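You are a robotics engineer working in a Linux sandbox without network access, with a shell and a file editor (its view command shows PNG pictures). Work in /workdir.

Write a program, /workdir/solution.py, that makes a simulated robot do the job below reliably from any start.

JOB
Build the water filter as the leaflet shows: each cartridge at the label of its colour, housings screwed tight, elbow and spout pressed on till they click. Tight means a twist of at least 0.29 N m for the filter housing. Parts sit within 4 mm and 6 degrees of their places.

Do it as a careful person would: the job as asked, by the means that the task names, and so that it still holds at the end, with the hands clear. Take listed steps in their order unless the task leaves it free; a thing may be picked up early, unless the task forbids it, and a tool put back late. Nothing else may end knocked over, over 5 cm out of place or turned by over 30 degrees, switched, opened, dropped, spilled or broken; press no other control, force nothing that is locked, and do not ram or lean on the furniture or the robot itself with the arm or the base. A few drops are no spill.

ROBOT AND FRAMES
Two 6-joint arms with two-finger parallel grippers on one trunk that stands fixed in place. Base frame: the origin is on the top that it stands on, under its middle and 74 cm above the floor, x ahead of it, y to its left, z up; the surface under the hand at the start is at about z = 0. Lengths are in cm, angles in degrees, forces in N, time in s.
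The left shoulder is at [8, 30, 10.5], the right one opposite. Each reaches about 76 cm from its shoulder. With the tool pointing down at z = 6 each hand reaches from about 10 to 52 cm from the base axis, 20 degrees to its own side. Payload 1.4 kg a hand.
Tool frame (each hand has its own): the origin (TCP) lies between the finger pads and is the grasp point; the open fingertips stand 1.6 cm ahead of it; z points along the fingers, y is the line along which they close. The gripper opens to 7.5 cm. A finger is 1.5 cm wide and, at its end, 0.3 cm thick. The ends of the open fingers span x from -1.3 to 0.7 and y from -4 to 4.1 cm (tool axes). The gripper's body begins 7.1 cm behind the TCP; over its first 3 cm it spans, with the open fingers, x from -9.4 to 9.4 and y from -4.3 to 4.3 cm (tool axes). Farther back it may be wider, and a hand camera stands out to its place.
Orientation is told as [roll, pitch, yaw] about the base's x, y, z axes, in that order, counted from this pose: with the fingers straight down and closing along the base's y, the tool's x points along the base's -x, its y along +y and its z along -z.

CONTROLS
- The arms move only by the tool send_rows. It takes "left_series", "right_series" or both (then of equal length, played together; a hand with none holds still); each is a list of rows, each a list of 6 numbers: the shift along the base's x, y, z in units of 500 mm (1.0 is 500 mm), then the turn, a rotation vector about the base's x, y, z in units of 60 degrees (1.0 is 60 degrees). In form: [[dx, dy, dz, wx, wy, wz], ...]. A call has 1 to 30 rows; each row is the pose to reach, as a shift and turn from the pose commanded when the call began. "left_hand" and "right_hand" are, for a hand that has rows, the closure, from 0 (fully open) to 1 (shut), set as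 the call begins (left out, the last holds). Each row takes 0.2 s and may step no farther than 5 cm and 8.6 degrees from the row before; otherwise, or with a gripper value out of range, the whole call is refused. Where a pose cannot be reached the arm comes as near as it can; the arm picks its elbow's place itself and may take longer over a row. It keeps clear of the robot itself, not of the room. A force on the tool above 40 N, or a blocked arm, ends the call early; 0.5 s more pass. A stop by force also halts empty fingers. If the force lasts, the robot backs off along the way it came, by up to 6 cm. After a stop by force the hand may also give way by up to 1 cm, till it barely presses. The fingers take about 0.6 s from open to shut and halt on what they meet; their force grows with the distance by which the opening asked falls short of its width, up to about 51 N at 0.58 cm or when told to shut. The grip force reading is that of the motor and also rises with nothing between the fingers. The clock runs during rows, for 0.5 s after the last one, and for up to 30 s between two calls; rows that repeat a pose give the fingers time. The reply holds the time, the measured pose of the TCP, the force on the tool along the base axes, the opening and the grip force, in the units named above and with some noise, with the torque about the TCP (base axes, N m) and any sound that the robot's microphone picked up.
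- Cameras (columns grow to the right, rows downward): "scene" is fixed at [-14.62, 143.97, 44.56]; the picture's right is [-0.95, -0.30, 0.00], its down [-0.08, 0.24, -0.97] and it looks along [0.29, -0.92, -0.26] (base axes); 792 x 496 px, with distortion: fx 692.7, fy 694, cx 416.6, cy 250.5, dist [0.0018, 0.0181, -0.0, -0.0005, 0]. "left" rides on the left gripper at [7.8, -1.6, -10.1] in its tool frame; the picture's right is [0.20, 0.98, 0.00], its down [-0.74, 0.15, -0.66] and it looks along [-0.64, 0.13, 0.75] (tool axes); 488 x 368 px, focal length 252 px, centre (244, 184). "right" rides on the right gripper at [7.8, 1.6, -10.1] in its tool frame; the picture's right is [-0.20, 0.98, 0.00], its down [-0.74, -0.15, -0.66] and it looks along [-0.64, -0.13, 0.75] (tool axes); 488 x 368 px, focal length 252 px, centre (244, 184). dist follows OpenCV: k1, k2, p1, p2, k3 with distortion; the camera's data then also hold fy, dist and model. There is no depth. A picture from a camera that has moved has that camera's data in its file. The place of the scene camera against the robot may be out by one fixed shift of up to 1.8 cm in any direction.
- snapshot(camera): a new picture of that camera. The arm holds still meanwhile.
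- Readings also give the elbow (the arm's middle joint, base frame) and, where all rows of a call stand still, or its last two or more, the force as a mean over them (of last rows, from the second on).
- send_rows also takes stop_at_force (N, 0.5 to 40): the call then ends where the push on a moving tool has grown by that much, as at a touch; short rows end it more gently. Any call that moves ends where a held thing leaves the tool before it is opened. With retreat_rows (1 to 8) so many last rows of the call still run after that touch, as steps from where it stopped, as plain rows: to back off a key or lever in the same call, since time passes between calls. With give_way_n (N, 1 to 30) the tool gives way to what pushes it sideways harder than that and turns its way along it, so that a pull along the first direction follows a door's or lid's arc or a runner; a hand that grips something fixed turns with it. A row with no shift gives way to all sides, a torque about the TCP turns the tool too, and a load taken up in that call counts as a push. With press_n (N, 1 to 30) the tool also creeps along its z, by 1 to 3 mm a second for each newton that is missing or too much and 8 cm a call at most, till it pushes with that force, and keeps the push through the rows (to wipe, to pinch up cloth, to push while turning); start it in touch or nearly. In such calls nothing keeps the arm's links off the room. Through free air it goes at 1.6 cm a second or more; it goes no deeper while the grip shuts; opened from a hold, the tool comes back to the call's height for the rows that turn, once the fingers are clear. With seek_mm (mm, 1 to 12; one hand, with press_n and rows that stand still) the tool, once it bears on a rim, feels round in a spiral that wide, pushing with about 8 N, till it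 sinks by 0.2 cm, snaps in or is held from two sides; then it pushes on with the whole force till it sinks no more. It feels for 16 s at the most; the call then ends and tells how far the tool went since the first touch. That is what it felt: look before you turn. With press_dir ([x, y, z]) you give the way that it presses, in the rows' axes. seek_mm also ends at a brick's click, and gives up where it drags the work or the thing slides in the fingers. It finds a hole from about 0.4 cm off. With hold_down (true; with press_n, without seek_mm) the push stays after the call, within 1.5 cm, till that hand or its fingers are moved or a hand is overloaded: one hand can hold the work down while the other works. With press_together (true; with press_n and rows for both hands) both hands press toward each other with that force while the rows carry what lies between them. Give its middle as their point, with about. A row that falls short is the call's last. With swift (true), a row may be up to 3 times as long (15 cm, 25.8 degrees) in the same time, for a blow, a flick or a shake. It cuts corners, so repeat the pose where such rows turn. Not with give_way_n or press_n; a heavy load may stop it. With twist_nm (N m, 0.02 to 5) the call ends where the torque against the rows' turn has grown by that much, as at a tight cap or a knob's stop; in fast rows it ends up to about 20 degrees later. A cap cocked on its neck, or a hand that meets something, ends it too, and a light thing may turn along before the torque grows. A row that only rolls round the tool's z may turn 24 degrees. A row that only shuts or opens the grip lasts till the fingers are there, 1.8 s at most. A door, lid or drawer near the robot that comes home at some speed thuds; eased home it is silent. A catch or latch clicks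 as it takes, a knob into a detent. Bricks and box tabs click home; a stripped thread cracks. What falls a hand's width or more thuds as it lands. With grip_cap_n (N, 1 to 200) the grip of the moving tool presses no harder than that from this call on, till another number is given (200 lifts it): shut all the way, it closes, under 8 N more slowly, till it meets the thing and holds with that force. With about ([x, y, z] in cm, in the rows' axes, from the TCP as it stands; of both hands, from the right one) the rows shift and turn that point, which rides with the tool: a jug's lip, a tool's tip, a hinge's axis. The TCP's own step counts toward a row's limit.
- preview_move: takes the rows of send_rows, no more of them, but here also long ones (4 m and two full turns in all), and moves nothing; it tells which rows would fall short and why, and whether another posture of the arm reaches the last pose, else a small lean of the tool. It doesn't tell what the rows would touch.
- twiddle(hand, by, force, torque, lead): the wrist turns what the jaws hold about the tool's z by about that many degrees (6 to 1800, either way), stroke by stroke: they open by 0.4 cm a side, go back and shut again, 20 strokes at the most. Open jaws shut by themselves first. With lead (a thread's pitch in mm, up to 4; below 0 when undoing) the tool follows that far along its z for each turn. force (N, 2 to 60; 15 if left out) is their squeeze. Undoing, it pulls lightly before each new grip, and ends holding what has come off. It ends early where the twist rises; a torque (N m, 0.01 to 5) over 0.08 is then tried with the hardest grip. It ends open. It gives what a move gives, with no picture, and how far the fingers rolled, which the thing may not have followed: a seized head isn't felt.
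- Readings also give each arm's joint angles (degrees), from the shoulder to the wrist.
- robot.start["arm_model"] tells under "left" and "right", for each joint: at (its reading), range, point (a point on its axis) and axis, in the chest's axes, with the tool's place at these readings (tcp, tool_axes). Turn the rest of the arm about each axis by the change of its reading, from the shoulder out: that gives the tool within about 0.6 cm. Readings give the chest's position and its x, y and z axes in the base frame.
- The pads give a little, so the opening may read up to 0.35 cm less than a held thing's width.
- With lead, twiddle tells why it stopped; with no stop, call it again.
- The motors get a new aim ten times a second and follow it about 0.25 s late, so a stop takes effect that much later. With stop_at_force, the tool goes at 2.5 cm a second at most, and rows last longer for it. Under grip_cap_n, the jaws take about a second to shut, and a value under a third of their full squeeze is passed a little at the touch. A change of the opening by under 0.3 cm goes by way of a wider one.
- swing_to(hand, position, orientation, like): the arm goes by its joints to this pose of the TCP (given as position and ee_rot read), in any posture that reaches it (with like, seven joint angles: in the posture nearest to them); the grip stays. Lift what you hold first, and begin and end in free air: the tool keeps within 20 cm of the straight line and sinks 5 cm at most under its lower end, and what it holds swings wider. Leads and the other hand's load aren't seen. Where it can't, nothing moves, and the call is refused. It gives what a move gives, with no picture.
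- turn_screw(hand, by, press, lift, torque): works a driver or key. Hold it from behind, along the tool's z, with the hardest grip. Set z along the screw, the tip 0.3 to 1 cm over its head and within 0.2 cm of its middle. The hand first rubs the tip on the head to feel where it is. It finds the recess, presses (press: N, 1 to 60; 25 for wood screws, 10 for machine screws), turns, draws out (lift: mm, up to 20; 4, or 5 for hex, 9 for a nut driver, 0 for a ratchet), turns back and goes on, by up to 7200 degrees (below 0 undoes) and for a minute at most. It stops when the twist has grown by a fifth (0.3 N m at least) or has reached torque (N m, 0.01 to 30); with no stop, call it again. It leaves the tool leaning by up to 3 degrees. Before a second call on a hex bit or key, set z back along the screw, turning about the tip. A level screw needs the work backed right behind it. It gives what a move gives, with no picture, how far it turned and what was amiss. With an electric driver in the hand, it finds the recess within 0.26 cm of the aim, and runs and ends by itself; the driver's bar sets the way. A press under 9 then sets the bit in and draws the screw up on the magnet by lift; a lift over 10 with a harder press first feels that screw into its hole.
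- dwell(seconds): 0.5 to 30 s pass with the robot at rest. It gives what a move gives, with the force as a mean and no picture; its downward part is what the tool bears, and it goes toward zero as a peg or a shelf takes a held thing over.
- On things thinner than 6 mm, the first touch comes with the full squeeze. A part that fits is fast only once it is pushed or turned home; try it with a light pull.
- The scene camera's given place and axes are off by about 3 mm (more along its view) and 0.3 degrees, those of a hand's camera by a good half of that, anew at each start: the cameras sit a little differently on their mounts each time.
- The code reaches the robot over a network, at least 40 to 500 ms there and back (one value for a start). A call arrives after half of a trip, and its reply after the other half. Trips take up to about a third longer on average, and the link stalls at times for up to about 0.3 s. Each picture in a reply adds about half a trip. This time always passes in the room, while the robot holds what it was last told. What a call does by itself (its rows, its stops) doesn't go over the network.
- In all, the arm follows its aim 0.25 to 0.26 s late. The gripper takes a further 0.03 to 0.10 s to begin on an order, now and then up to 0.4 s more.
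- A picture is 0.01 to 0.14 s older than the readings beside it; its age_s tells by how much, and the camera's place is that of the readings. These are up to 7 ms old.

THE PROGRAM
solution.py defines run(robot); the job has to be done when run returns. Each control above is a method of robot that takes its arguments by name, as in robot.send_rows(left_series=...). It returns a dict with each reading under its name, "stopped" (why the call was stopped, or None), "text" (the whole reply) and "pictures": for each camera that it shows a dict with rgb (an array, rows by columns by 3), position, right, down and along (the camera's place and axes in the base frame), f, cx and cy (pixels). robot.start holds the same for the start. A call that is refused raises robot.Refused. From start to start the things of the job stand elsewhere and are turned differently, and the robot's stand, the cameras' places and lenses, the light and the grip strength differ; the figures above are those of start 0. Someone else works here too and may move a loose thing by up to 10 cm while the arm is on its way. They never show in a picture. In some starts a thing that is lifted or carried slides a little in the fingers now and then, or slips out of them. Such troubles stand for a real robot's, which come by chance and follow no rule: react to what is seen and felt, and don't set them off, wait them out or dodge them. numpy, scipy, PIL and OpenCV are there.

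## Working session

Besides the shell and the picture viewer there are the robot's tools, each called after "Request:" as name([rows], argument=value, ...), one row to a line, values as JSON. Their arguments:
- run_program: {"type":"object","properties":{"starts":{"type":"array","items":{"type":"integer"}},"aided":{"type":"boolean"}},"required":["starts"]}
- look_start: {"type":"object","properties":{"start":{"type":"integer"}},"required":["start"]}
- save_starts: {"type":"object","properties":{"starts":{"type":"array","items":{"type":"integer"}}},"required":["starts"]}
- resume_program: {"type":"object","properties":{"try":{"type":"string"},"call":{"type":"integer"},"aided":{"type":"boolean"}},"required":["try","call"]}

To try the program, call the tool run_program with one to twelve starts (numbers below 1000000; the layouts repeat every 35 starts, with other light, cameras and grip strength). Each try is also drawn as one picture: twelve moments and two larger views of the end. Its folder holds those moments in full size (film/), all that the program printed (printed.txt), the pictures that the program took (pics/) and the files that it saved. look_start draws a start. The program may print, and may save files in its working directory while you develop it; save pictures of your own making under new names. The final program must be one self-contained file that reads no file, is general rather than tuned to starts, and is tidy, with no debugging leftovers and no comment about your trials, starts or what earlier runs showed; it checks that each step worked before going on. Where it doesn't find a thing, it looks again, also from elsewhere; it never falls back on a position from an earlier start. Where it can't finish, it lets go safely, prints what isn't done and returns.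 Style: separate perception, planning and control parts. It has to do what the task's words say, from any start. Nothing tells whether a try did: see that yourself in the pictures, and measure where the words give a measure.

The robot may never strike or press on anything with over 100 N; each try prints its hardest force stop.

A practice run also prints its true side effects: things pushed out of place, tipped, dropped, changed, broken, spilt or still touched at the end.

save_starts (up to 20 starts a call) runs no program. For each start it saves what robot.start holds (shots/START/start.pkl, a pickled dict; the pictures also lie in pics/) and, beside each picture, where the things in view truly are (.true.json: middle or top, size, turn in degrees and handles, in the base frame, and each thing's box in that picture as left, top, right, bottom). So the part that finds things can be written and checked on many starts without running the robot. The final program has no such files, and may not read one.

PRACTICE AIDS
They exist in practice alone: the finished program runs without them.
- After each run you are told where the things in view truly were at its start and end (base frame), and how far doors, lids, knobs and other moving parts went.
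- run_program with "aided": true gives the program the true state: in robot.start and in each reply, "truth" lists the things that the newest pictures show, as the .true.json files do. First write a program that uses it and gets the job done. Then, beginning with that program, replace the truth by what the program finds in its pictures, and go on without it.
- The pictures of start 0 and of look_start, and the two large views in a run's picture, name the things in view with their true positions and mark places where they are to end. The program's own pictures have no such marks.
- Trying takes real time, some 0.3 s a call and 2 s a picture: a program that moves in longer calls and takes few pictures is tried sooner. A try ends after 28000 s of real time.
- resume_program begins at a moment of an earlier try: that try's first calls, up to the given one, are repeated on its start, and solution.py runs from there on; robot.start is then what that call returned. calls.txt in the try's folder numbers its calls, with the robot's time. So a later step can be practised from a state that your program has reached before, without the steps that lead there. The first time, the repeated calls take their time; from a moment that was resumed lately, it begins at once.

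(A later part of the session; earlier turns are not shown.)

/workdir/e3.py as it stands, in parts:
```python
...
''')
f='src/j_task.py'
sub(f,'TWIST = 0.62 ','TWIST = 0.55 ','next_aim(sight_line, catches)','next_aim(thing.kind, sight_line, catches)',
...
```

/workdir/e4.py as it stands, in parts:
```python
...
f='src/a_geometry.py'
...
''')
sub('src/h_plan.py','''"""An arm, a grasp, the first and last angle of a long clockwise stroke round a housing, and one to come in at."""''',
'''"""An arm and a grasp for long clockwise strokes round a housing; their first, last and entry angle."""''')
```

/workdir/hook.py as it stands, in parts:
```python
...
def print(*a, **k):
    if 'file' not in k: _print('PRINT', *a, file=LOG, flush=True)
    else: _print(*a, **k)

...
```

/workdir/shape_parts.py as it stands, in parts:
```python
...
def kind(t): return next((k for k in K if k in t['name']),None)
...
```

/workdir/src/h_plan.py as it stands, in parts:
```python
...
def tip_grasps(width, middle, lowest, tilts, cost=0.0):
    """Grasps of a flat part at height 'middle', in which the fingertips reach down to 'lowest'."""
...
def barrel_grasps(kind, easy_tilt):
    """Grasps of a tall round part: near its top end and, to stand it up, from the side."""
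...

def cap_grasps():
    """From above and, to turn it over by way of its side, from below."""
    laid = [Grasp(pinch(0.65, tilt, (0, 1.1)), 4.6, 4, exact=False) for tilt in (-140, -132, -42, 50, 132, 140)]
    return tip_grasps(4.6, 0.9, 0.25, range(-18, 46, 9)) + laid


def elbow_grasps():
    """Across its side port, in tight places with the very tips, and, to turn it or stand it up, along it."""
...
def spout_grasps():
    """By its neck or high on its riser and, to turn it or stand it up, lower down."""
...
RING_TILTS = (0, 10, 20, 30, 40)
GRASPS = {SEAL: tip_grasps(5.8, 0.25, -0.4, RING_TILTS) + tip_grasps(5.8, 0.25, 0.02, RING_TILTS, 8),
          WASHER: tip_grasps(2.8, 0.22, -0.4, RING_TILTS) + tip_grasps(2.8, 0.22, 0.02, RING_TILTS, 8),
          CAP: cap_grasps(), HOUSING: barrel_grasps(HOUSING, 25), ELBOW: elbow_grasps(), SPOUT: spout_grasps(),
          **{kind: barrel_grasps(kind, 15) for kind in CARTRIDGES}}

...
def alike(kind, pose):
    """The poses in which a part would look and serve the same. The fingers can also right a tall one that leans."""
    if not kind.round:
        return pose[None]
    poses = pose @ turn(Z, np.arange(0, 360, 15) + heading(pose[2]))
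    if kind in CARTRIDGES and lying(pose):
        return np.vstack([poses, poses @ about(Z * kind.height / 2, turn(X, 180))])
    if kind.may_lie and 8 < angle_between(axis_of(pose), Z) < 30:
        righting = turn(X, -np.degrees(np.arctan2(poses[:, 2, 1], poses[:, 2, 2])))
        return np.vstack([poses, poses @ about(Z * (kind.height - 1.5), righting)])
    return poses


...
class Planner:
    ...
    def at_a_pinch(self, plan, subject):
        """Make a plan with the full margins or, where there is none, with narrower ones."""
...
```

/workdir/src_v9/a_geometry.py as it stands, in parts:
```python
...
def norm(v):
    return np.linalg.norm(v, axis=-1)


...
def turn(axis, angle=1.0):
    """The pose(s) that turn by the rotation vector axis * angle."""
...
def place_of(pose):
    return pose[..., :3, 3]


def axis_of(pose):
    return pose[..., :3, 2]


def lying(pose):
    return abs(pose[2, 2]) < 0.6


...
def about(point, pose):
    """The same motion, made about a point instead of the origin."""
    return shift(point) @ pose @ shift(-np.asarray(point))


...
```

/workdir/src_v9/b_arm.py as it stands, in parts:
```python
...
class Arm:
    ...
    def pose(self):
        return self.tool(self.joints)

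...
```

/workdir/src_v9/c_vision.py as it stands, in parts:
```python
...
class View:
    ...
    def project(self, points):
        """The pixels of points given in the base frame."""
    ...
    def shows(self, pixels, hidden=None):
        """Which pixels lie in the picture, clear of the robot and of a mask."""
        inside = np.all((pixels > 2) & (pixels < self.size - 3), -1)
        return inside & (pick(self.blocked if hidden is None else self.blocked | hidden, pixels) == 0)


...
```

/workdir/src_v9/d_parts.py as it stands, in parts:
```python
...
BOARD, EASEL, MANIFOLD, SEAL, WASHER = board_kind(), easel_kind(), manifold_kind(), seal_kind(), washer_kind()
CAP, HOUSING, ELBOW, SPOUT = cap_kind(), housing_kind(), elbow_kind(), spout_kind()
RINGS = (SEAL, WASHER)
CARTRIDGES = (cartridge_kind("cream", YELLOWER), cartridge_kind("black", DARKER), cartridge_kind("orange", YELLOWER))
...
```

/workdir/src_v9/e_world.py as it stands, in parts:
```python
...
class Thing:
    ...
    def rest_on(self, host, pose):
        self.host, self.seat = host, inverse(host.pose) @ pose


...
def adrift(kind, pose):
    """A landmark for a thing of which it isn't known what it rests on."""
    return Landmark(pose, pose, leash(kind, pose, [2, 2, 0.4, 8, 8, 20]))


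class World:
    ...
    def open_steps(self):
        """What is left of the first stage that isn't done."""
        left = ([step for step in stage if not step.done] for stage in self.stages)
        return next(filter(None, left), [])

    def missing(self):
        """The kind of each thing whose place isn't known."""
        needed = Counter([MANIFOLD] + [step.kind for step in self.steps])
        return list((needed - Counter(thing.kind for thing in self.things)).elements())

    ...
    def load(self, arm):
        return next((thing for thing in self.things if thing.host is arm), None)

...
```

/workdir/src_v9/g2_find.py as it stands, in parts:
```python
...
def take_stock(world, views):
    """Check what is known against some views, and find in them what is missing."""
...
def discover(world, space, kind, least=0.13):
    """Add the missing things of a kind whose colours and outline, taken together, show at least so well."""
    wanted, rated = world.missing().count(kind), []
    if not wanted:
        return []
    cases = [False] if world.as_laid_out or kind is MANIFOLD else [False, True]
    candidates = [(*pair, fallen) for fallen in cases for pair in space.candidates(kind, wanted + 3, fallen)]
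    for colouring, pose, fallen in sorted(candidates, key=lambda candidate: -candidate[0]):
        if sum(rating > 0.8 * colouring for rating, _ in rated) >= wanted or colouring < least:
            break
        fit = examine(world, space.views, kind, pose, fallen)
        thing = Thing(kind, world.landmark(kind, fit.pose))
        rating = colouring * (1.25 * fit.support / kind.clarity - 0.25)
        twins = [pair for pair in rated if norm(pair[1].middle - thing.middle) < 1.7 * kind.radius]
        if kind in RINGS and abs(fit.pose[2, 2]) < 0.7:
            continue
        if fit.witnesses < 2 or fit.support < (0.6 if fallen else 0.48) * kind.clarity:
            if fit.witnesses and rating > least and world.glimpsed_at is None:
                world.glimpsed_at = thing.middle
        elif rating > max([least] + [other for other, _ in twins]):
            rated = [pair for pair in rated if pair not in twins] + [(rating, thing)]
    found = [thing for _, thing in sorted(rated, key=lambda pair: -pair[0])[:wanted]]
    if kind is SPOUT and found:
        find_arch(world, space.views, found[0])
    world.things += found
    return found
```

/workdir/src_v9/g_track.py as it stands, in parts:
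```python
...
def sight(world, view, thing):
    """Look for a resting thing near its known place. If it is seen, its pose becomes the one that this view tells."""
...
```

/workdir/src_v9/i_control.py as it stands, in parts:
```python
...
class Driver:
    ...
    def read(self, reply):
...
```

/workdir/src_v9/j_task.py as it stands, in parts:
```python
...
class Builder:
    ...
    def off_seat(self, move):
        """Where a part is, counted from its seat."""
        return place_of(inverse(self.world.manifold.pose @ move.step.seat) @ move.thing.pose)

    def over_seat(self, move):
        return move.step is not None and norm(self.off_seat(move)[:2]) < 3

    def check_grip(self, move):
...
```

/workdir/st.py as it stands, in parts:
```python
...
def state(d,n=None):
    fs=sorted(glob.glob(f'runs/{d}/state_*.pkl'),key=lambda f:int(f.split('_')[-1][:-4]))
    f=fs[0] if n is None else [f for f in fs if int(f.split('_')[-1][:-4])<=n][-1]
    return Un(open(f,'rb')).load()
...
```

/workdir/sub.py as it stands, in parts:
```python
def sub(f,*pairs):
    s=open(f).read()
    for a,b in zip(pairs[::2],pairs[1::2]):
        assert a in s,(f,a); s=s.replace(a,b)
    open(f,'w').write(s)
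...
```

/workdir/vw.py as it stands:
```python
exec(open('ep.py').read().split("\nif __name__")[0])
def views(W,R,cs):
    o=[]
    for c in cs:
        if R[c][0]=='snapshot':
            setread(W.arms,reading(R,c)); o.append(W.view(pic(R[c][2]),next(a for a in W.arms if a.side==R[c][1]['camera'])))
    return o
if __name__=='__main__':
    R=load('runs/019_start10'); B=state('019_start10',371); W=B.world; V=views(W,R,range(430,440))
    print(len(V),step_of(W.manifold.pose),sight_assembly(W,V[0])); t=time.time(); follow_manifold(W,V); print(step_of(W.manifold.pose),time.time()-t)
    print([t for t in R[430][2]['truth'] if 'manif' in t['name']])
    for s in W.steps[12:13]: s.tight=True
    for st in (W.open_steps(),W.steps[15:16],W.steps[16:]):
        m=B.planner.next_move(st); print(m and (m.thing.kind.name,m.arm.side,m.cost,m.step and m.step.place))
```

```bash
cd /workdir; sed -n 1,150p src/g2_find.py; sed -n 1030,1062p runs/027_start137/log.txt | cut -c1-180; grep -n "SITS elbow\|MOVE elbow" runs/027_start137/log.txt
```

```text
from g_track import *
# ======================================================================================
# Perception 6: finding things anywhere on the table
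# ======================================================================================


def colour_maps(world, view):
    """How much each pixel looks like each colour, judged against the board under the same light."""
    logs = np.log(view.rgb + 10)
    ground = view.project(carry(world.board.pose, grid(range(-30, 31, 2), range(-56, 57, 2), [0])))
    light = logs.mean(2)
    light -= np.median(np.append(pick(light, ground[view.shows(ground)]), np.median(light)))
    red, _, blue = np.moveaxis(logs - logs[..., 1:2] - world.casts[view.arm], 2, 0)
    grey = ramp(np.maximum(np.abs(red), np.abs(blue + 0.01)), 0.16, 0.08)
    return {"white": ramp(light, 0.12, 0.3) * grey, "black": ramp(light, -0.35, -0.7) * grey,
            "cream": ramp(light, 0.0, 0.25) * ramp(blue, -0.27, -0.2),
            "orange": ramp(blue, -0.5, -0.7), "green": ramp(red, -0.15, -0.35) * ramp(blue, -0.1, -0.25),
            "red": ramp(red + blue, 0.15, 0.4), "blue": np.sqrt(ramp(blue - red, 0.04, 0.4)),
            "shiny": ramp(cv2.morphologyEx(light, cv2.MORPH_GRADIENT, np.ones((3, 3))), 0.06, 0.2) * grey}


MARKINGS = {  # points of each thing that show a colour
    MANIFOLD: {"white": grid(np.linspace(-15, 15, 8), (-2, 4), [0]), "orange": grid((6, 8.4, 10.8), [-4], [0]),
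               "black": grid((-2.5, 0, 2.5), [-4], [0])},
    HOUSING: {"blue": lathe([(2.6, 0.7), (2.6, 9.8)], count=10)},
    **{kind: {kind.name.split()[0]: lathe([(1.2, 1.8), (1.2, 4), (1.2, 6.2)], count=6)} for kind in CARTRIDGES},
    CAP: {"green": circle(1.8, 1.0, count=10)}, WASHER: {"red": circle(1.0, 0.25, count=8)},
    SEAL: {"black": circle(2.65, 0.25, count=16)}, SPOUT: {"shiny": lathe([(1.6, 0.4), (0.9, 3.1)], count=8)},
    ELBOW: {"white": grid((0, -1.2), [0], [2.35])}}


def stances(kind):
    """The ways in which a thing may rest on even ground with its middle over the origin: standing, and lying."""
    if kind is MANIFOLD:
        return [shift(Z * MANIFOLD_DEPTH) @ turn(Z, np.arange(0, 360, 5))]
    if kind in RINGS:
        return [shift([0 * Z, (REST_TOP - BOARD_TOP) * Z])]
    laid = turn(Z, np.arange(0, 180, 15)) @ kind.on_its_side
    return [turn(Z, np.arange(0, 360, 10) if kind is ELBOW else [0])] + [laid] * kind.may_lie


def falls(kind):
    """The ways in which a part may come to rest after a fall, with its markings over the origin."""
    tilts = [20, 40] + [65, 90] * (kind not in RINGS) + [115] * (kind is HOUSING)
    poses = turn(Z, np.arange(0, 360, 30))[:, None] @ turn(Y, tilts)
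    poses = np.vstack([*poses, turn(Y, [0, 180] if kind in (CAP, HOUSING) else [0])])
    if not kind.round:
        on_nozzle = turn(Y, range(-60, 61, 30)) @ turn(X, 70)
        leans = turn(X, [0, -95, 95]) if kind is ELBOW else np.vstack([turn(Y, [0, -95, 95]), on_nozzle])
        poses = np.vstack(turn(Z, np.arange(0, 360, 15))[:, None] @ leans)
    shape = [solid.cloud() for solid in kind.solids] + [circle(kind.radius, 0)]
    offsets = carry(poses, np.vstack(list(MARKINGS[kind].values()))).mean(1)
    offsets[:, 2] = carry(poses, np.vstack(shape))[..., 2].min(1)
    return shift(-offsets) @ poses


class Space:
    """The space over the table as small cubes, and the colours that some views show in them."""
    SIZE = 0.5

    def __init__(self, world, views):
        self.world, self.views = world, views
        self.maps = [{name: np.uint8(255 * image) for name, image in colour_maps(world, view).items()}
                     for view in views]
        x, y, _ = place_of(world.board.pose)
        self.ground = np.stack(np.meshgrid(np.arange(-4, x + 38, self.SIZE), np.arange(y - 60, y + 62, self.SIZE), 0.0,
                                           indexing="ij"), -1)[:, :, 0]
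        self.ground[..., 2] = np.minimum(world.floor(self.ground), BOARD_TOP)
        self.free = np.min([solid.distance(self.ground + 2 * Z) for solid in world.fixtures()], 0) > 0.5
        self.levels = np.arange(0.25, 13, self.SIZE)
        self.shape = (len(self.levels), *self.free.shape)
        self.sight = [self.sighted(view) for view in views]

    def sighted(self, view):
        """The running numbers of the cubes that a view shows from near enough, and those of their pixels."""
        numbers = np.zeros(self.shape, np.int32)
        for layer, level in zip(numbers, self.levels):
            cubes = self.ground + Z * level
            pixels = view.project(cubes)
            seen = view.shows(pixels) & (norm(cubes - view.eye) < 65)
            layer[:] = np.where(seen, np.round(pixels) @ [1, view.size[0]], -1)
        seen = np.flatnonzero(numbers >= 0).astype(np.int32)
        return seen, numbers.ravel()[seen]

    def votes(self, colour, masks):
        """For each cube, the share of the views in which it has this colour."""
        total, count = np.zeros((2, np.prod(self.shape)), np.float32)
        for maps, mask, (cubes, pixels) in zip(self.maps, masks, self.sight):
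            image = np.float32(maps[colour]) / 255
            patches = cv2.dilate(image, np.ones((3, 3))) - 0.8 * cv2.blur(image, (91, 91))
            total[cubes] += (np.maximum(patches, 0) * (1 - mask)).ravel()[pixels]
            count[cubes] += (1 - mask).ravel()[pixels]
        return (total / (count + 0.7)).reshape(self.shape)

    def colouring(self, thing):
        """The share of a thing's markings that show their colours."""
        shares = [0.0]
        for view, maps in zip(self.views, self.maps):
            for colour, points in MARKINGS[thing.kind].items() if showing([view], thing) else []:
                pixels = view.project(carry(thing.pose, points))
                shares += list(pick(maps[colour], pixels[view.shows(pixels, self.world.hidden(view, thing))]) / 255)
        return np.mean(shares)

    def candidates(self, kind, count, fallen):
        """The poses at which a thing's markings find most of their colours, with that share."""
        world, ground = self.world, self.ground.copy()
        known = [world.easel] + [thing for thing in world.things if kind is not MANIFOLD]
        clouds = {thing: [solid.cloud() for solid in thing.solids()] for thing in known}
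        if fallen:
            ground[world.over_manifold(ground), 2] = world.manifold.pose[2, 3]
            if kind not in (CARTRIDGES[0], ELBOW):
                clouds[world.manifold] = [carry(world.manifold.pose, label) for label in LABELS]
        masks = [view.cover(itertools.chain(*clouds.values()), 2) for view in self.views]
        votes = {colour: self.votes(colour, masks) / len(MARKINGS[kind]) for colour in MARKINGS[kind]}
        taken = [norm((ground - thing.middle)[..., :2]) < thing.kind.radius for thing in world.loose()]
        free, found = self.free & ~np.any(taken, 0), []
        for poses in shift([0 * Z, BOSS_TOP * Z])[:, None] @ falls(kind) if fallen else stances(kind):
            merit = np.zeros((len(poses), *self.shape[1:]), np.float32)
            for colour, points in MARKINGS[kind].items():
                for own, offsets in zip(merit, np.round(carry(poses, points) / self.SIZE - 0.5 * Z).astype(int)):
                    for x, y, z in offsets:
                        own += np.roll(votes[colour][np.clip(z, 0, self.shape[0] - 1)], (-x, -y), (0, 1)) / len(points)
            best, merit = merit.argmax(0), merit.max(0) * free
            for _ in range(count):
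                at = np.unravel_index(merit.argmax(), merit.shape)
                found.append((merit[at], shift(ground[at]) @ poses[best[at]]))
                merit[norm((ground - ground[at])[..., :2]) < min(kind.radius + 1.5, 5)] = 0
        return found


def showing(views, thing):
    """The views that show a thing from near enough."""
    corners = np.vstack([solid.cloud() for solid in thing.solids()])
    return [view for view in views
            if norm(thing.middle - view.eye) < 60 and view.shows(view.project(corners)).mean() > 0.2]


def standings(world, kind, pose):
    """What a thing seen at about this pose may truly be: turned round, or leaning on the board's edge."""
    middle = carry(pose, [Z * kind.height / 2])[0]
    yaws = {ELBOW: range(0, 360, 30), SPOUT: range(0, 360, 15), HOUSING: (0, 180) if lying(pose) else [0]}
    rests = [pose] if kind is MANIFOLD or lying(pose) else world.rests(kind, pose, 1.5)
    for rest, yaw in itertools.product(rests, yaws.get(kind, [0])):
        start = rest if kind is SPOUT else shift((middle - carry(rest, [Z * kind.height / 2])[0]) * [1, 1, 0]) @ rest
        yield about(middle, turn(Z, yaw)) @ start if lying(pose) else start @ turn(Z, yaw)


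def examine(world, views, kind, pose, fallen):
    """The best fit of a thing whose markings show at about this pose."""
    thing = Thing(kind, world.landmark(kind, pose))
   fit housing sup 0.00 n 0 moved [0. 0. 0.] turn 0.0 tilt 0.1 at [28.53 15.91 10.16]
   fit housing sup 0.34 n 7 moved [-0.04 -0.06  0.09] turn 0.7 tilt 0.8 at [28.56 24.29 10.25]
   fit housing sup 0.00 n 0 moved [0. 0. 0.] turn 0.0 tilt 0.1 at [28.51  7.51 10.17]
   fit cream cartridge sup 0.00 n 0 moved [0. 0. 0.] turn 0.0 tilt 0.1 at [28.55 24.31 10.22]
   fit black cartridge sup 0.00 n 0 moved [0. 0. 0.] turn 0.0 tilt 0.1 at [28.53 15.91 10.22]
   fit orange cartridge sup 0.00 n 0 moved [0. 0. 0.] turn 0.0 tilt 0.1 at [28.51  7.51 10.23]
   fit cap sup 0.00 n 0 moved [0. 0. 0.] turn 0.0 tilt 0.1 at [28.54 15.91 14.36]
   fit cap sup 0.00 n 0 moved [0. 0. 0.] turn 0.0 tilt 0.1 at [28.52  7.51 14.37]
   fit cap sup 0.00 n 0 moved [0. 0. 0.] turn 0.0 tilt 0.1 at [28.56 24.31 14.36]
  rel before [-0.04 -0.08  1.93] [0. 0.]
#621 t1145 send l n3 {'stop_at_force': 15} [28.91, 30.74, 8.9] F [1.0, 0.0, 1.4] T [0.04, 0.06, 0.0] w 1.77 58.4 
#622 t1146 send l n3 {'stop_at_force': 15} [28.93, 30.66, 8.23] F [0.2, 0.5, 0.5] T [-0.03, 0.04, -0.04] w 1.77 58.0 
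#623 t1148 send l n3 {'stop_at_force': 15} [28.94, 30.65, 7.57] F [0.0, 1.3, 3.9] T [-0.11, 0.26, -0.03] w 1.77 57.8 heard: snap
#624 t1149 send l n2  [28.94, 30.6, 7.58] F [-0.2, 1.0, 0.4] T [-0.14, 0.03, -0.05] w 1.77 58.4 
  SLIDE elbow True [0.17 0.03 0.06]
#625 t1150 send l n3 {'left_hand': 0.5333333333333333} [28.94, 30.63, 7.59] F [-1.3, -0.3, 0.3] T [0.01, 0.04, -0.02] w 3.52 0.0 
#626 t1152 send l n5  [28.99, 30.6, 12.71] F [-0.1, 0.1, -2.2] T [0.03, -0.07, 0.03] w 3.52 0.1 
#627 snap left
   fit manifold sup 0.98 n 12 moved [ 0.04 -0.06 -0.  ] turn 0.1 tilt 0.1 at [28.63 15.84  4.14]
   fit housing sup 0.00 n 0 moved [0. 0. 0.] turn 0.0 tilt 0.1 at [28.53 15.91 10.16]
   fit housing sup 0.40 n 9 moved [ 0.05 -0.02  0.19] turn 0.3 tilt 0.3 at [28.61 24.26 10.34]
   fit housing sup 0.00 n 0 moved [0. 0. 0.] turn 0.0 tilt 0.1 at [28.51  7.51 10.17]
   fit cream cartridge sup 0.00 n 0 moved [0. 0. 0.] turn 0.0 tilt 0.1 at [28.55 24.31 10.22]
   fit black cartridge sup 0.00 n 0 moved [0. 0. 0.] turn 0.0 tilt 0.1 at [28.53 15.91 10.22]
   fit orange cartridge sup 0.00 n 0 moved [0. 0. 0.] turn 0.0 tilt 0.1 at [28.51  7.51 10.23]
   fit cap sup 0.00 n 0 moved [0. 0. 0.] turn 0.0 tilt 0.1 at [28.54 15.91 14.36]
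   fit cap sup 0.00 n 0 moved [0. 0. 0.] turn 0.0 tilt 0.1 at [28.52  7.51 14.37]
   fit cap sup 0.00 n 0 moved [0. 0. 0.] turn 0.0 tilt 0.1 at [28.56 24.31 14.36]
   fit elbow sup 0.00 n 0 moved [0. 0. 0.] turn 0.0 tilt 0.1 at [28.56 30.79  5.96]
PRINT Trying again: the elbow doesn't sit right.
=== ADVANCE elbow 1 call 627 cpu 52
   mem 244 MB wall 39
#628 t1157 send l n17 {'left_hand': 0.96} [17.02, 24.34, 17.15] F [1.2, 1.8, 0.1] T [-0.02, 0.04, -0.07] w 0.29 0.0 
984:MOVE elbow left tilt -0 cost 11.5 [36.33 28.33  2.41] -> [28.66 30.21  4.27] IN
1070:   SITS elbow True [-0.08 -0.02  0.06  0.32  2.53 -0.75]
```

```bash
cd /workdir; cat > t25.py <<'EOF'
exec(open('vw.py').read().split("\nif __name")[0])
R=load('runs/027_start138'); B=state('027_start138',167); W=B.world; V=views(W,R,[157,163]+list(range(168,260)))
ims=[]
for i,v in enumerate(V):
    p=np.array([34.2,6.1,7.0]) if i else np.array([44.7,5.8,4]); u=v.project(p)
    if v.shows(u) and norm(v.eye-p)<42 or i<2:
        r=int(252*4/norm(v.eye-p)); im=cv2.getRectSubPix(v.rgb.clip(0,255).astype(np.uint8),(2*r,2*r),tuple(map(float,u))); ims.append(cv2.resize(im,(240,240),interpolation=cv2.INTER_CUBIC)[::-1,::-1])
ims=ims[:10]+[0*ims[0]]*(10-len(ims))
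cv2.imwrite('v/a.png',np.vstack([np.hstack(ims[:5]),np.hstack(ims[5:10])])[...,::-1])
EOF
python t25.py
```

```text
(no output)
```

View /workdir/v/a.png

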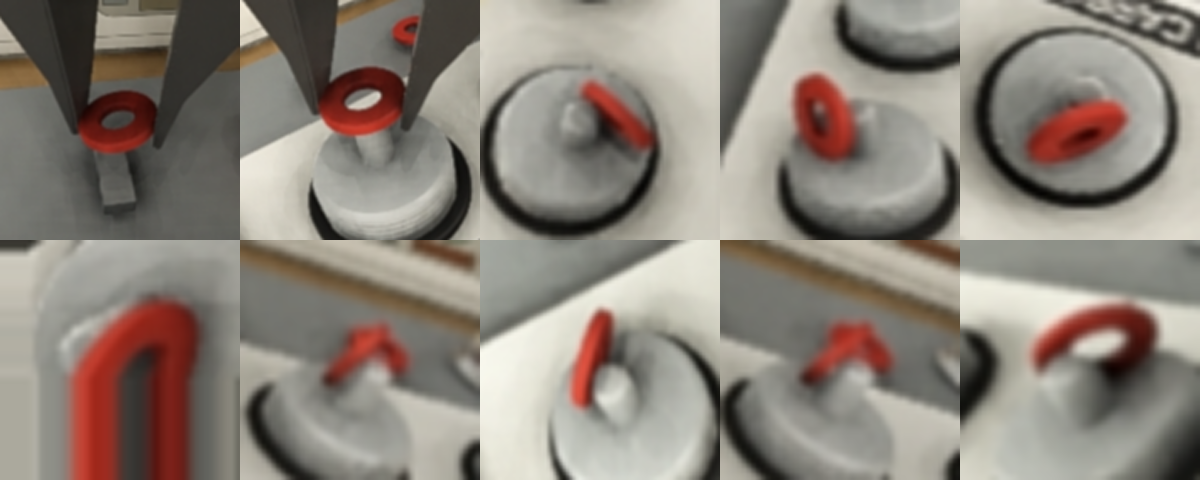

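```bash
cd /workdir; cat > e.py <<'EOF'
from sub import *
sub('src/g2_find.py','[65, 90] * (kind not in RINGS)','[65, 90] * (kind is not SEAL)',
'''        if kind in RINGS and abs(fit.pose[2, 2]) < 0.7:
            continue
''','''        known = [other.middle for other in world.things if other.kind.radius == kind.radius]
        if any(norm(middle - thing.middle) < kind.radius for middle in known) or kind is SEAL and lying(fit.pose):
            continue
''')
sub('src/h_plan.py','''    if kind in CARTRIDGES and lying(pose):''','''    if kind in (WASHER, *CARTRIDGES) and lying(pose):''',
'''          WASHER: tip_grasps(2.8, 0.22, -0.4, RING_TILTS) + tip_grasps(2.8, 0.22, 0.02, RING_TILTS, 8),
          CAP: cap_grasps(), HOUSING: barrel_grasps(HOUSING, 25), ELBOW: elbow_grasps(), SPOUT: spout_grasps(),
          **{kind''','''          WASHER: washer_grasps(), CAP: cap_grasps(), HOUSING: barrel_grasps(HOUSING, 25), ELBOW: elbow_grasps(),
          SPOUT: spout_grasps(), **{kind''','''def cap_grasps():''','''def washer_grasps():
    """From above and, if it stands on its edge, from the side."""
    edgewise = [replace(grasp, exact=False) for grasp in tip_grasps(2.8, 0.22, -0.4, (-40, 50, 58), 2)]
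    return tip_grasps(2.8, 0.22, -0.4, RING_TILTS) + tip_grasps(2.8, 0.22, 0.02, RING_TILTS, 8) + edgewise


def cap_grasps():''')
EOF
python e.py; grep -n -A3 "^def lying" src/*.py; python build.py truthlib.py hook.py; cat > t26.py <<'EOF'
exec(open('vw.py').read().split("\nif __name")[0])
R=load('runs/027_start138')
for cs in (range(168,174),range(168,192),range(192,210),range(210,228)):
    B=state('027_start138',167); W=B.world; P=B.planner; V=views(W,R,cs); t=time.time(); take_stock(W,V)
    th=W.things[-1]; print(len(V),[k.name for k in W.missing()],th.kind.name,th.middle,axis_of(th.pose),f'{time.time()-t:.1f}')
    W.uncharted=[]; m=P.at_a_pinch(P.next_move,W.open_steps())
    print(m and (m.thing is th,m.arm.side,np.degrees(np.arctan2(-m.grasp.pose[2,0],-m.grasp.pose[2,2])).round(),m.cost.round(1),m.step and m.step.place,P.leeway,axis_of(m.source@m.grasp.pose),m.grasp.drop))
for v in V:
    if v.shows(v.project(th.middle)): f=sight(W,v,th); print(f and (round(f.support,2),th.middle,axis_of(th.pose)))
P0=th.pose; c=place_of(W.manifold.pose)
for a in range(0,360,30):
    p=about(c,turn(Z,a))@P0; th.rest_on(adrift(WASHER,p),p); m=P.at_a_pinch(P.next_move,W.open_steps())
    print(a,m and (m.thing.kind.name,m.arm.side,np.degrees(np.arctan2(-m.grasp.pose[2,0],-m.grasp.pose[2,2])).round(),m.cost.round(1),m.step and m.step.place,P.leeway))
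EOF
python t26.py
```

```text
src/a_geometry.py:82:def lying(pose):
src/a_geometry.py-83-    return abs(pose[2, 2]) < 0.6
src/a_geometry.py-84-
src/a_geometry.py-85-
3 [] washer [34.68  6.18  7.13] [0.64 0.73 0.24] 2.0
(True, 'left', np.float64(40.0), np.float64(14.5), 'station 2', 0.0, array([-0.26, -0.56, -0.79]), 0.08)
11 [] washer [34.67  6.21  7.05] [0.63 0.73 0.26] 8.3
(True, 'left', np.float64(40.0), np.float64(14.4), 'station 2', 0.0, array([-0.25, -0.55, -0.8 ]), 0.08)
8 ['washer'] elbow [47.3  20.15  2.39] [ 0. -0.  1.] 10.0
(False, 'right', np.float64(20.0), np.float64(2.2), 'station 2', 0.0, array([ 0.34, -0.02, -0.94]), 0.5)
8 [] washer [34.59  6.17  7.11] [-0.63 -0.73 -0.27] 9.8
(True, 'left', np.float64(40.0), np.float64(14.4), 'station 2', 0.0, array([-0.25, -0.54, -0.8 ]), 0.08)
(np.float64(0.71), array([34.55,  6.21,  7.05]), array([-0.62, -0.74, -0.26]))
(np.float64(0.65), array([34.65,  6.16,  7.1 ]), array([-0.63, -0.73, -0.26]))
(np.float64(0.69), array([34.69,  6.16,  7.16]), array([-0.63, -0.73, -0.26]))
(np.float64(0.75), array([34.54,  6.18,  7.08]), array([-0.63, -0.73, -0.26]))
0 ('washer', 'left', np.float64(40.0), np.float64(14.4), 'station 2', 0.0)
30 ('washer', 'left', np.float64(40.0), np.float64(6.4), 'station 2', 0.0)
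60 ('washer', 'left', np.float64(-40.0), np.float64(9.1), None, 0.0)
90 ('washer', 'left', np.float64(-40.0), np.float64(8.7), None, 0.0)
120 ('washer', 'right', np.float64(20.0), np.float64(3.7), 'station 2', 0.0)
150 ('washer', 'left', np.float64(40.0), np.float64(5.3), 'station 2', 0.0)
180 ('washer', 'left', np.float64(40.0), np.float64(7.0), 'station 2', 0.0)
210 ('washer', 'right', np.float64(-40.0), np.float64(9.3), None, 0.0)
240 ('washer', 'right', np.float64(-40.0), np.float64(9.8), None, 0.0)
270 ('washer', 'left', np.float64(-40.0), np.float64(8.4), None, 0.0)
300 ('washer', 'left', np.float64(-40.0), np.float64(8.7), None, 0.0)
330 ('washer', 'right', np.float64(-40.0), np.float64(10.2), None, 0.0)
```

```bash
cd /workdir; cat > e.py <<'EOF'
from sub import *
sub('src/j_task.py','''        return move.step is not None and norm(self.off_seat(move)[:2]) < 3
''','''        return move.step is not None and norm(self.off_seat(move)[:2]) < 3 and not lying(move.thing.pose)
''')
EOF
python e.py; cat > res.py <<'EOF'
STATE='/workdir/runs/027_start138/state_167.pkl'; WALL=14
STOP=lambda B,steps: steps[0].kind is not WASHER or len(steps)<2
EOF
python build.py truthlib.py hook.py res.py
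```

```text
(no output)
```

Request:
resume_program(try="027_start138", call=167)

```text
start 138: the program ran to its end; ended at 304 s after 31 calls; force stops 0; side effects: none; picture: runs/028_start138/film.png
truly, at the start (base frame, cm): filter manifold middle [33.5, 6.0, 4.1], turned -90.0 degrees; housing seal middle [25.5, 29.5, 1.7], turned -90.0 degrees; cartridge washer middle [45.0, 13.5, 1.6], turned -90.0 degrees; cream filter cartridge middle [42.8, 38.9, 4.7], turned -49.0 degrees; centring cap middle [26.6, -32.1, 1.6], turned -88.0 degrees; housing seal middle [35.0, 29.5, 1.7], turned -90.0 degrees; cartridge washer middle [45.0, 6.0, 1.6], turned -90.0 degrees; black filter cartridge middle [55.5, 33.4, 4.0], turned -80.0 degrees; centring cap middle [12.1, -11.0, 0.9], turned -75.0 degrees; housing seal middle [44.5, 29.5, 1.7], turned -90.0 degrees; cartridge washer middle [45.0, -1.5, 1.6], turned -90.0 degrees; orange filter cartridge middle [36.3, 45.5, 4.7], turned 161.0 degrees; centring cap middle [39.7, -14.8, 1.6], turned 67.0 degrees; filter housing middle [22.9, -12.8, 6.4], turned -30.0 degrees; filter housing middle [36.6, -28.7, 6.4], turned -125.0 degrees; filter housing middle [46.3, -28.8, 6.4], turned -5.0 degrees
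truly, at the end (base frame, cm): filter manifold middle [33.5, 6.0, 4.1], turned -90.0 degrees; housing seal middle [33.5, 14.4, 4.2], turned -126.0 degrees; cartridge washer middle [33.5, 14.4, 5.9], turned -86.0 degrees; cream filter cartridge middle [42.8, 38.9, 4.7], turned -49.0 degrees; centring cap middle [26.6, -32.1, 1.6], turned -88.0 degrees; housing seal middle [33.5, 6.0, 4.2], turned -83.0 degrees; cartridge washer middle [33.5, 6.0, 5.9], turned -144.0 degrees; black filter cartridge middle [55.5, 33.4, 4.0], turned -80.0 degrees; centring cap middle [12.1, -11.0, 0.9], turned -75.0 degrees; housing seal middle [33.6, -2.4, 4.2], turned -128.0 degrees; cartridge washer middle [45.0, -1.5, 1.6], turned -90.0 degrees; centring cap middle [39.7, -14.8, 1.6], turned 67.0 degrees; filter housing middle [22.9, -12.8, 6.4], turned -30.0 degrees; filter housing middle [36.6, -28.7, 6.4], turned -125.0 degrees; filter housing middle [46.3, -28.8, 6.4], turned -5.0 degrees; inlet elbow middle [46.8, 20.6, 2.4], turned -49.0 degrees
```

```bash
cd /workdir; cut -c1-190 runs/028_start138/log.txt | head -90
```

```text
=== ADVANCE washer 2 call 167 cpu 1
   mem 88 MB wall 5
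#168 t258 send l n21 {'left_hand': 0.96} [35.8, 2.08, 25.05] F [-1.2, 0.5, -2.4] T [0.04, -0.03, -0.06] w 0.41 0.0 
#169 snap left
#170 t263 send l n24 {'left_hand': 0.96} [32.31, 22.55, 23.36] F [0.0, -1.1, 0.0] T [-0.02, -0.05, 0.05] w 0.41 0.1 
#171 snap left
#172 t267 send l n14 {'left_hand': 0.96} [41.38, 0.9, 25.54] F [-1.2, 0.8, 0.1] T [0.0, 0.07, 0.0] w 0.41 0.2 
#173 snap left
   fit manifold sup 0.91 n 565 moved [-0.03  0.05  0.16] turn 0.4 tilt 0.3 at [33.63  6.03  4.25]
   fit washer sup 0.19 n 20 moved [ 0.35 -0.2   0.44] turn 1.3 tilt 1.4 at [34.01  5.76  6.34]
   fit washer sup 0.00 n 0 moved [-0. -0.  0.] turn 0.0 tilt 0.1 at [33.67 -2.43  5.89]
MOVE washer left tilt 40 cost 14.4 [34.69  6.18  7.14] -> [33.61  5.9   5.67] station 2
#174 t274 send l n17 {'left_hand': 0.41333333333333333} [39.76, 9.57, 16.58] F [3.7, -3.3, 3.5] T [0.12, 0.0, -0.06] w 4.4 0.0 
#175 t278 send l n17 {'left_hand': 0.41333333333333333} [37.95, 11.17, 13.89] F [6.8, 0.1, 1.6] T [0.06, -0.02, -0.05] w 4.4 0.0 
#176 snap left
   fit washer sup 0.95 n 37 moved [-0.03 -0.03  0.01] turn 1.1 tilt 76.3 at [34.66  6.16  7.15]
#177 t280 send l n5  [36.72, 9.97, 12.08] F [0.4, 0.4, -0.6] T [0.04, 0.0, -0.06] w 4.4 0.0 
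#178 snap left
   fit washer sup 0.94 n 36 moved [-0.08 -0.09  0.01] turn 0.7 tilt 76.5 at [34.59  6.08  7.15]
#179 t282 send l n6  [35.77, 7.89, 9.03] F [3.5, -0.1, 1.3] T [0.06, 0.02, -0.04] w 4.4 0.1 
#180 t283 send l n3  [35.56, 7.46, 8.59] F [4.2, 0.0, 0.4] T [0.04, -0.03, -0.05] w 4.4 0.1 
#181 t284 send l n3 {'grip_cap_n': 15, 'left_hand': 1.0} [35.53, 7.47, 8.56] F [1.0, 0.6, -0.7] T [0.05, 0.02, 0.0] w 2.89 0.2 
#182 t285 send l n2 {'left_hand': 1.0} [35.54, 7.47, 8.57] F [1.2, 0.3, 0.1] T [0.03, 0.01, -0.05] w 2.6 14.1 
#183 t286 send l n2 {'left_hand': 1.0} [35.53, 7.47, 8.57] F [1.4, 0.1, -0.2] T [0.01, 0.04, -0.02] w 2.6 13.6 
#184 t288 send l n5  [35.53, 7.49, 11.02] F [0.3, -0.2, -2.1] T [0.03, -0.08, 0.01] w 2.6 13.4 
#185 snap left
   fit washer sup 0.78 n 26 moved [ 0.04 -0.   -0.07] turn 1.1 tilt 77.8 at [34.64  6.11  9.52]
#186 t293 send l n22  [33.35, 7.12, 10.39] F [-0.3, 0.4, 2.2] T [0.02, 0.09, 0.0] w 2.6 13.0 
#187 snap left
   fit washer sup 0.92 n 30 moved [ 0.03 -0.    0.01] turn 0.3 tilt 0.5 at [33.54  5.95  9.77]
   fit manifold sup 0.89 n 172 moved [-0.12  0.07  0.11] turn 0.1 tilt 0.1 at [33.48  5.97  4.19]
#188 t295 send l n3  [33.28, 7.17, 9.37] F [-0.4, -0.1, 1.2] T [0.01, 0.06, 0.02] w 2.6 13.9 
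#189 snap left
   fit washer sup 0.86 n 29 moved [ 0.01 -0.01 -0.01] turn 0.1 tilt 0.4 at [33.52  5.97  8.73]
   fit manifold sup 0.88 n 185 moved [-0.09  0.04  0.1 ] turn 0.2 tilt 0.0 at [33.52  5.94  4.19]
#190 t297 send l n3  [33.19, 7.16, 8.73] F [0.7, 0.6, 0.9] T [0.04, 0.06, -0.03] w 2.6 13.6 
#191 snap left
   fit washer sup 0.92 n 31 moved [ 0.03 -0.01 -0.01] turn 0.4 tilt 0.2 at [33.48  5.94  8.07]
   fit manifold sup 0.87 n 213 moved [-0.09 -0.01  0.07] turn 0.2 tilt 0.1 at [33.52  5.88  4.16]
  rel before [-0.05 -0.04  2.1 ] [0. 0.]
#192 t298 send l n3 {'stop_at_force': 15} [33.13, 7.09, 8.14] F [1.1, -0.8, 1.5] T [0.07, 0.02, 0.02] w 2.6 13.9 
#193 t299 send l n3 {'stop_at_force': 15} [33.25, 7.14, 7.59] F [-0.3, 0.2, 0.6] T [0.1, 0.02, 0.02] w 2.6 13.9 
#194 snap left
   fit washer sup 0.80 n 27 moved [ 0.01  0.   -0.01] turn 0.8 tilt 0.6 at [33.57  5.91  6.92]
#195 t301 send l n4 {'stop_at_force': 15} [33.17, 7.1, 6.72] F [0.1, -0.6, 1.1] T [0.04, 0.06, 0.01] w 2.6 14.0 
  SLIDE washer True [ 0.02 -0.03  0.11]
#196 t302 send l n3 {'left_hand': 0.41333333333333333} [33.15, 7.14, 6.57] F [1.0, 0.2, 0.2] T [0.01, 0.0, -0.02] w 4.42 0.0 
#197 t304 send l n5  [30.39, 8.92, 10.24] F [1.4, 1.4, -2.5] T [-0.06, -0.06, -0.09] w 4.42 0.0 
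#198 snap left
   fit manifold sup 0.91 n 243 moved [-0.01 -0.01  0.08] turn 0.3 tilt 0.2 at [33.6   5.88  4.17]
   fit washer sup 0.77 n 29 moved [-0.01 -0.02  0.04] turn 0.6 tilt 0.7 at [33.58  5.87  6.  ]
   SITS washer True [ 0.02 -0.01  0.04  0.56 -0.04 -0.  ]
=== ADVANCE washer 1 call 198 cpu 5
   mem 138 MB wall 6
END cpu 5
```

```bash
cd /workdir; for f in runs/02[457]*/log.txt; do awk -v f=$f '/MOVE elbow/{t=$3" "$5; s=""; n=0; on=1} /MOVE spout/{on=0} on&&/rel before/{a=$0; sub(/.*\] \[/,"[",a)} /SLIDE elbow False/{n++; b=$0; sub(/.*False /,"",b); s=s" "b} /SLIDE elbow True/{if(n) print substr(f,15,3),t,s," => OK",a}' $f; done | sed 's/  */ /g'; grep -h "MOVE elbow.*IN" runs/027*/log.txt | cut -c1-40
```

```text
112 left 40 [0.03 0.14 1.54] [0.22 0.03 1.54] => OK [-0.06 -0.12]
117 left 40 [-0.03 -0.03 1.66] [-0.17 0.02 1.66] [ 0.28 -0.01 1.75] [-0.36 0.03 1.65] [0.07 0.14 1.71] [-0.3 -0.1 1.68] [0.2 0.13 1.72] [-0.49 -0.15 1.64] [ 0.11 -0.07 1.74] [-0.54 0.01 1.67] [ 0.54 0.15 -0.17] [0.48 0.07 1.55] [-0.15 -0.21 1.61] [-0.15 0.12 1.59] => OK [-0.78 -0.13]
122 left 40 [-0.01 0.01 1.54] [0.3 0.12 1.57] [0.23 0.01 1.59] => OK [-0.24 -0.07]
123 left 40 [ 0.15 -0.04 1.57] [-0.08 0.01 1.26] [0.4 0.09 1.56] => OK [-0.34 -0.03]
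125 right 40 [ 0.11 -0.01 1.59] [-0.16 0. 1.3 ] [ 0.39 -0.08 1.63] [-0. 0. 1.58] => OK [-0.39 0.06]
127 right 40 [0.06 0.02 1.56] [ 0.39 -0.08 1.59] [-0.08 0.05 1.47] [ 0.24 -0.15 1.6 ] [-0.17 0.04 1.33] [ 0.25 -0.11 1.58] => OK [-0.47 0.09]
131 left 40 [0.04 0.03 1.56] [0.29 0.05 1.57] [-0.17 -0.05 1.28] [0.21 0.09 1.55] [0.12 0.01 1.55] [0.55 0.07 1.58] [-0.37 -0.01 0.03] [-0.07 0.16 1.32] [-0.09 -0.1 -0.01] [ 0.51 -0.02 1.56] [ 0.28 -0.02 1.57] => OK [-0.6 -0.14]
134 left -10 [-0.06 0. 1.7 ] => OK [0.15 0.03]
136 left 40 [0.05 0.06 1.63] => OK [-0.18 -0.05]
MOVE elbow left tilt -10 cost 1.5 [38.9 
MOVE elbow left tilt -10 cost 1.9 [16.35
MOVE elbow left tilt 40 cost 5.4 [24.35 
MOVE elbow left tilt -10 cost 2.1 [31.93
MOVE elbow left tilt -10 cost 2.6 [15.97
MOVE elbow left tilt -10 cost 1.7 [15.9 
MOVE elbow left tilt -10 cost 1.6 [14.03
MOVE elbow left tilt 40 cost 6.4 [49.59 
MOVE elbow left tilt -0 cost 11.5 [36.33
MOVE elbow left tilt -20 cost 2.6 [32.11
MOVE elbow left tilt -10 cost 7.2 [42.21
```

```bash
cd /workdir; awk '/MOVE elbow.*IN/{on=1} /MOVE spout/{on=0} on' runs/027_start131/log.txt | grep -v "fit housing\|fit c\|fit black\|fit orange\|snap left" | sed "s/send l //; s/{'stop_at_force': \([0-9]*\)}/S\1/; s/ T \[[^]]*\]//; s/  */ /g" | cut -c1-125 | sed -n '14,32p;44,54p;74,112p;126,145p'
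```

```text
 fit elbow sup 0.73 n 49 moved [-0.02 0.08 0.02] turn 0.3 tilt 0.7 at [33.8 -8.26 9.46]
 fit manifold sup 0.94 n 124 moved [ 0.12 -0.05 0.03] turn 0.2 tilt 0.3 at [ 34.03 -23.36 4.17]
#598 t1005 n4 [33.04, -9.53, 9.64] F [0.7, 0.2, 1.4] w 1.76 50.3 
 fit elbow sup 0.75 n 48 moved [ 0.01 0.02 -0.02] turn 0.6 tilt 0.5 at [33.91 -8.42 8.24]
 fit manifold sup 0.92 n 135 moved [-0.1 -0.07 -0.02] turn 0.2 tilt 0.3 at [ 33.81 -23.39 4.13]
#600 t1006 n3 [32.96, -9.61, 9.21] F [0.3, 0.5, 1.8] w 1.76 50.1 
 fit elbow sup 0.74 n 49 moved [ 0. -0.01 -0.01] turn 0.1 tilt 0.3 at [33.87 -8.5 7.79]
 fit manifold sup 0.92 n 125 moved [ 0.06 -0. 0.04] turn 0.3 tilt 0.3 at [ 33.98 -23.32 4.18]
 rel before [ 0.08 -0.05 1.86] [0. 0.]
#602 t1008 n3 S15 [33.04, -9.57, 8.95] F [1.0, 0.4, 3.0] w 1.76 50.3 
#603 t1009 n3 S15 [33.0, -9.67, 8.92] F [2.1, -0.7, 6.6] w 1.76 49.9 
#604 t1010 n3 [33.02, -9.63, 9.58] F [0.6, -0.3, -1.1] w 1.76 49.7 
 fit elbow sup 0.76 n 49 moved [ 0.01 -0.01 -0.01] turn 0.2 tilt 0.9 at [33.9 -8.54 8.15]
 SLIDE elbow False [0.04 0.03 1.56]
 rel before [ 0.13 -0.01 2.22] [0.23 0.01]
#606 t1012 n2 [33.05, -9.77, 9.5] F [0.3, -0.4, 0.5] w 1.76 50.2 
#607 t1013 n3 S15 [33.04, -9.8, 8.97] F [1.4, 0.4, 3.3] w 1.76 50.3 
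#608 t1014 n3 S15 [33.07, -9.82, 8.94] F [1.5, -0.7, 6.3] w 1.76 49.9 
#609 t1015 n3 [33.15, -9.78, 9.47] F [-0.2, 1.1, -2.8] w 1.76 50.1 
#617 t1022 n2 [33.04, -9.55, 9.33] F [-2.0, 5.1, -2.0] w 1.76 50.1 
#618 t1024 n3 S15 [33.09, -9.72, 8.94] F [1.2, -0.1, 2.8] w 1.76 50.2 
#619 t1025 n3 S15 [33.1, -9.77, 8.91] F [2.0, -0.2, 6.7] w 1.76 49.9 
#620 t1026 n3 [33.13, -9.78, 9.54] F [0.2, 0.5, -1.1] w 1.76 50.1 
 fit elbow sup 0.71 n 48 moved [ 0. -0.02 -0. ] turn 0.0 tilt 0.9 at [34.02 -8.71 8.11]
 SLIDE elbow False [0.21 0.09 1.55]
 rel before [0.31 0.12 2.18] [ 0.03 -0.11]
#622 t1027 n2 [32.89, -9.4, 9.04] F [-0.9, 2.0, -1.6] w 1.76 50.8 
#623 t1028 n2 [32.93, -9.46, 9.35] F [-0.4, 1.7, -1.2] w 1.76 50.0 
#624 t1030 n3 S15 [32.99, -9.62, 8.94] F [-1.5, 3.7, 1.9] w 1.76 49.7 
#625 t1031 n3 S15 [32.99, -9.66, 8.91] F [-1.1, 2.7, 4.8] w 1.76 50.2 
#641 t1051 n5 S25 [32.76, -9.36, 7.19] F [-2.2, 7.4, 14.8] w 1.76 50.0 
#642 t1054 n6 S25 [32.77, -9.38, 7.1] F [-4.1, 9.7, 17.0] w 1.76 50.0 
#643 t1055 n2 [32.8, -9.35, 7.38] F [-3.1, 4.2, 1.8] w 1.76 49.9 
#644 t1057 n4 [32.98, -9.38, 9.6] F [3.9, -2.2, -0.2] w 1.76 50.0 
 fit elbow sup 0.74 n 49 moved [ 0. 0.01 -0.04] turn 3.3 tilt 0.6 at [33.89 -8.4 8.15]
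 SLIDE elbow False [-0.37 -0.01 0.03]
 rel before [-0.01 -0.01 2.22] [-0.15 0.01]
#646 t1058 n2 [32.96, -9.29, 9.37] F [-1.7, 2.0, -0.9] w 1.76 50.5 
#647 t1059 n3 S15 [33.15, -9.35, 8.9] F [3.3, -1.4, 5.1] w 1.76 49.9 
#648 t1060 n3 S15 [32.99, -9.42, 8.78] F [1.5, 0.5, 6.3] w 1.76 50.1 
#649 t1061 n3 S15 [32.92, -9.38, 8.71] F [-0.4, 2.1, 5.3] w 1.76 50.3 
#650 t1063 n3 [32.88, -9.32, 9.31] F [-1.3, 0.7, -3.4] w 1.76 50.0 
 fit elbow sup 0.74 n 50 moved [ 0.01 -0.05 -0.02] turn 0.5 tilt 1.3 at [33.78 -8.41 7.83]
 SLIDE elbow False [-0.07 0.16 1.32]
 rel before [ 0. -0.14 1.9 ] [-0.1 -0.15]
#652 t1064 n3 S15 [32.88, -9.24, 8.83] F [2.7, -1.6, 0.8] w 1.76 49.9 
#653 t1066 n3 S15 [32.8, -9.32, 8.17] F [0.5, 0.7, 0.3] w 1.76 50.0 
#654 t1067 n3 S15 [32.8, -9.32, 7.67] F [0.3, -0.4, 3.1] w 1.76 49.8 
#655 t1068 n3 S25 [32.84, -9.29, 7.54] F [-1.2, 1.3, 3.3] w 1.76 50.2 
#656 t1070 n4 S25 [32.79, -9.34, 7.32] F [-0.3, 2.2, 7.8] w 1.76 49.8 
#657 t1072 n5 S25 [32.76, -9.33, 7.21] F [-5.4, 9.0, 10.7] w 1.76 49.8 
#658 t1074 n5 S25 [32.76, -9.34, 7.16] F [-2.2, 9.0, 14.3] w 1.76 49.9 
#659 t1078 n6 S25 [32.78, -9.4, 7.08] F [-5.1, 11.7, 18.7] w 1.76 50.1 
#660 t1079 n2 [32.79, -9.37, 7.39] F [-0.3, 1.3, 3.0] w 1.76 50.2 
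#661 t1080 n4 [32.97, -9.44, 9.85] F [0.7, -0.6, -1.5] w 1.76 49.8 
 fit elbow sup 0.80 n 52 moved [-0.02 0.24 0.03] turn 3.0 tilt 1.3 at [33.87 -8.45 8.41]
 SLIDE elbow False [-0.09 -0.1 -0.01]
#663 t1082 n3 [33.08, -9.38, 11.02] F [-4.7, 4.4, -1.7] w 1.76 50.1 
 fit elbow sup 0.77 n 51 moved [-0. -0.01 0. ] turn 0.1 tilt 0.2 at [33.95 -8.39 9.59]
 fit manifold sup 0.95 n 125 moved [-0.05 -0.11 0.01] turn 0.2 tilt 0.2 at [ 33.86 -23.43 4.15]
#665 t1083 n3 [32.99, -9.53, 9.79] F [0.9, 0.3, 2.3] w 1.76 49.7 
 fit elbow sup 0.81 n 53 moved [-0.01 0.07 -0.01] turn 0.3 tilt 0.4 at [33.87 -8.45 8.35]
 fit manifold sup 0.92 n 129 moved [-0.2 -0.14 -0.02] turn 0.2 tilt 0.2 at [ 33.72 -23.46 4.13]
#667 t1085 n3 [32.81, -9.69, 9.27] F [0.1, 0.5, 0.9] w 1.76 50.1 
 fit elbow sup 0.79 n 53 moved [ 0.01 0. -0. ] turn 0.2 tilt 0.2 at [33.74 -8.59 7.81]
 fit manifold sup 0.91 n 125 moved [-0.15 -0.13 0.02] turn 0.3 tilt 0.2 at [ 33.77 -23.45 4.17]
 rel before [ 0.05 -0.06 1.89] [ 0.34 -0.1 ]
#669 t1086 n2 [32.73, -9.95, 9.07] F [-1.7, 2.7, -1.1] w 1.76 49.8 
#670 t1087 n3 S15 [32.84, -10.15, 8.98] F [0.7, 1.4, 3.3] w 1.76 50.0 
#680 t1097 n3 [32.81, -9.21, 9.27] F [1.1, -2.2, -0.1] w 1.76 50.0 
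#681 t1098 n2 [32.8, -9.2, 9.27] F [2.1, -3.4, -0.7] w 1.76 49.6 
#682 t1099 n3 S15 [32.8, -9.13, 8.86] F [1.1, -0.9, 0.6] w 1.76 50.0 
#683 t1100 n3 S15 [32.92, -9.16, 8.41] F [0.2, 0.1, 3.1] w 1.76 50.2 
#684 t1102 n3 S15 [32.92, -9.17, 7.98] F [-0.2, 0.6, 0.9] w 1.76 50.2 
#685 t1103 n3 S15 [32.79, -9.3, 7.71] F [0.7, 0.3, 3.7] w 1.76 50.3 
#686 t1104 n3 S25 [32.81, -9.3, 7.59] F [1.8, 0.8, 4.9] w 1.76 50.1 
#687 t1106 n4 S25 [32.84, -9.25, 7.39] F [-0.4, 1.6, 6.6] w 1.76 49.3 
#688 t1108 n5 S25 [32.79, -9.3, 7.24] F [-0.8, 6.0, 12.6] w 1.76 50.0 
#689 t1111 n5 S25 [32.78, -9.38, 7.13] F [-1.5, 8.0, 13.8] w 1.76 50.6 
#690 t1114 n6 S25 [32.78, -9.51, 6.97] F [-4.4, 12.6, 16.1] w 1.77 50.4 heard: snap
#691 t1115 n2 [32.81, -9.52, 7.22] F [-1.1, 1.1, 2.0] w 1.77 50.0 
 SLIDE elbow True [ 0.09 0.01 -0.17]
#692 t1116 n3 {'left_hand': 0.5333333333333333} [32.85, -9.54, 7.27] F [0.7, -0.6, 0.7] w 3.48 0.1 
#693 t1118 n5 [33.1, -5.51, 9.97] F [2.9, -2.5, 1.1] w 3.48 0.1 
 fit manifold sup 0.91 n 98 moved [0.15 0.09 0.06] turn 0.2 tilt 0.2 at [ 34.07 -23.23 4.21]
 fit elbow sup 0.85 n 56 moved [0. 0.13 0.04] turn 2.6 tilt 2.4 at [34. -8.3 6.03]
 SITS elbow True [-0.13 0. 0.04 -0.08 2.5 0.72]
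=== ADVANCE spout 1 call 694 cpu 52
 mem 261 MB wall 44
```

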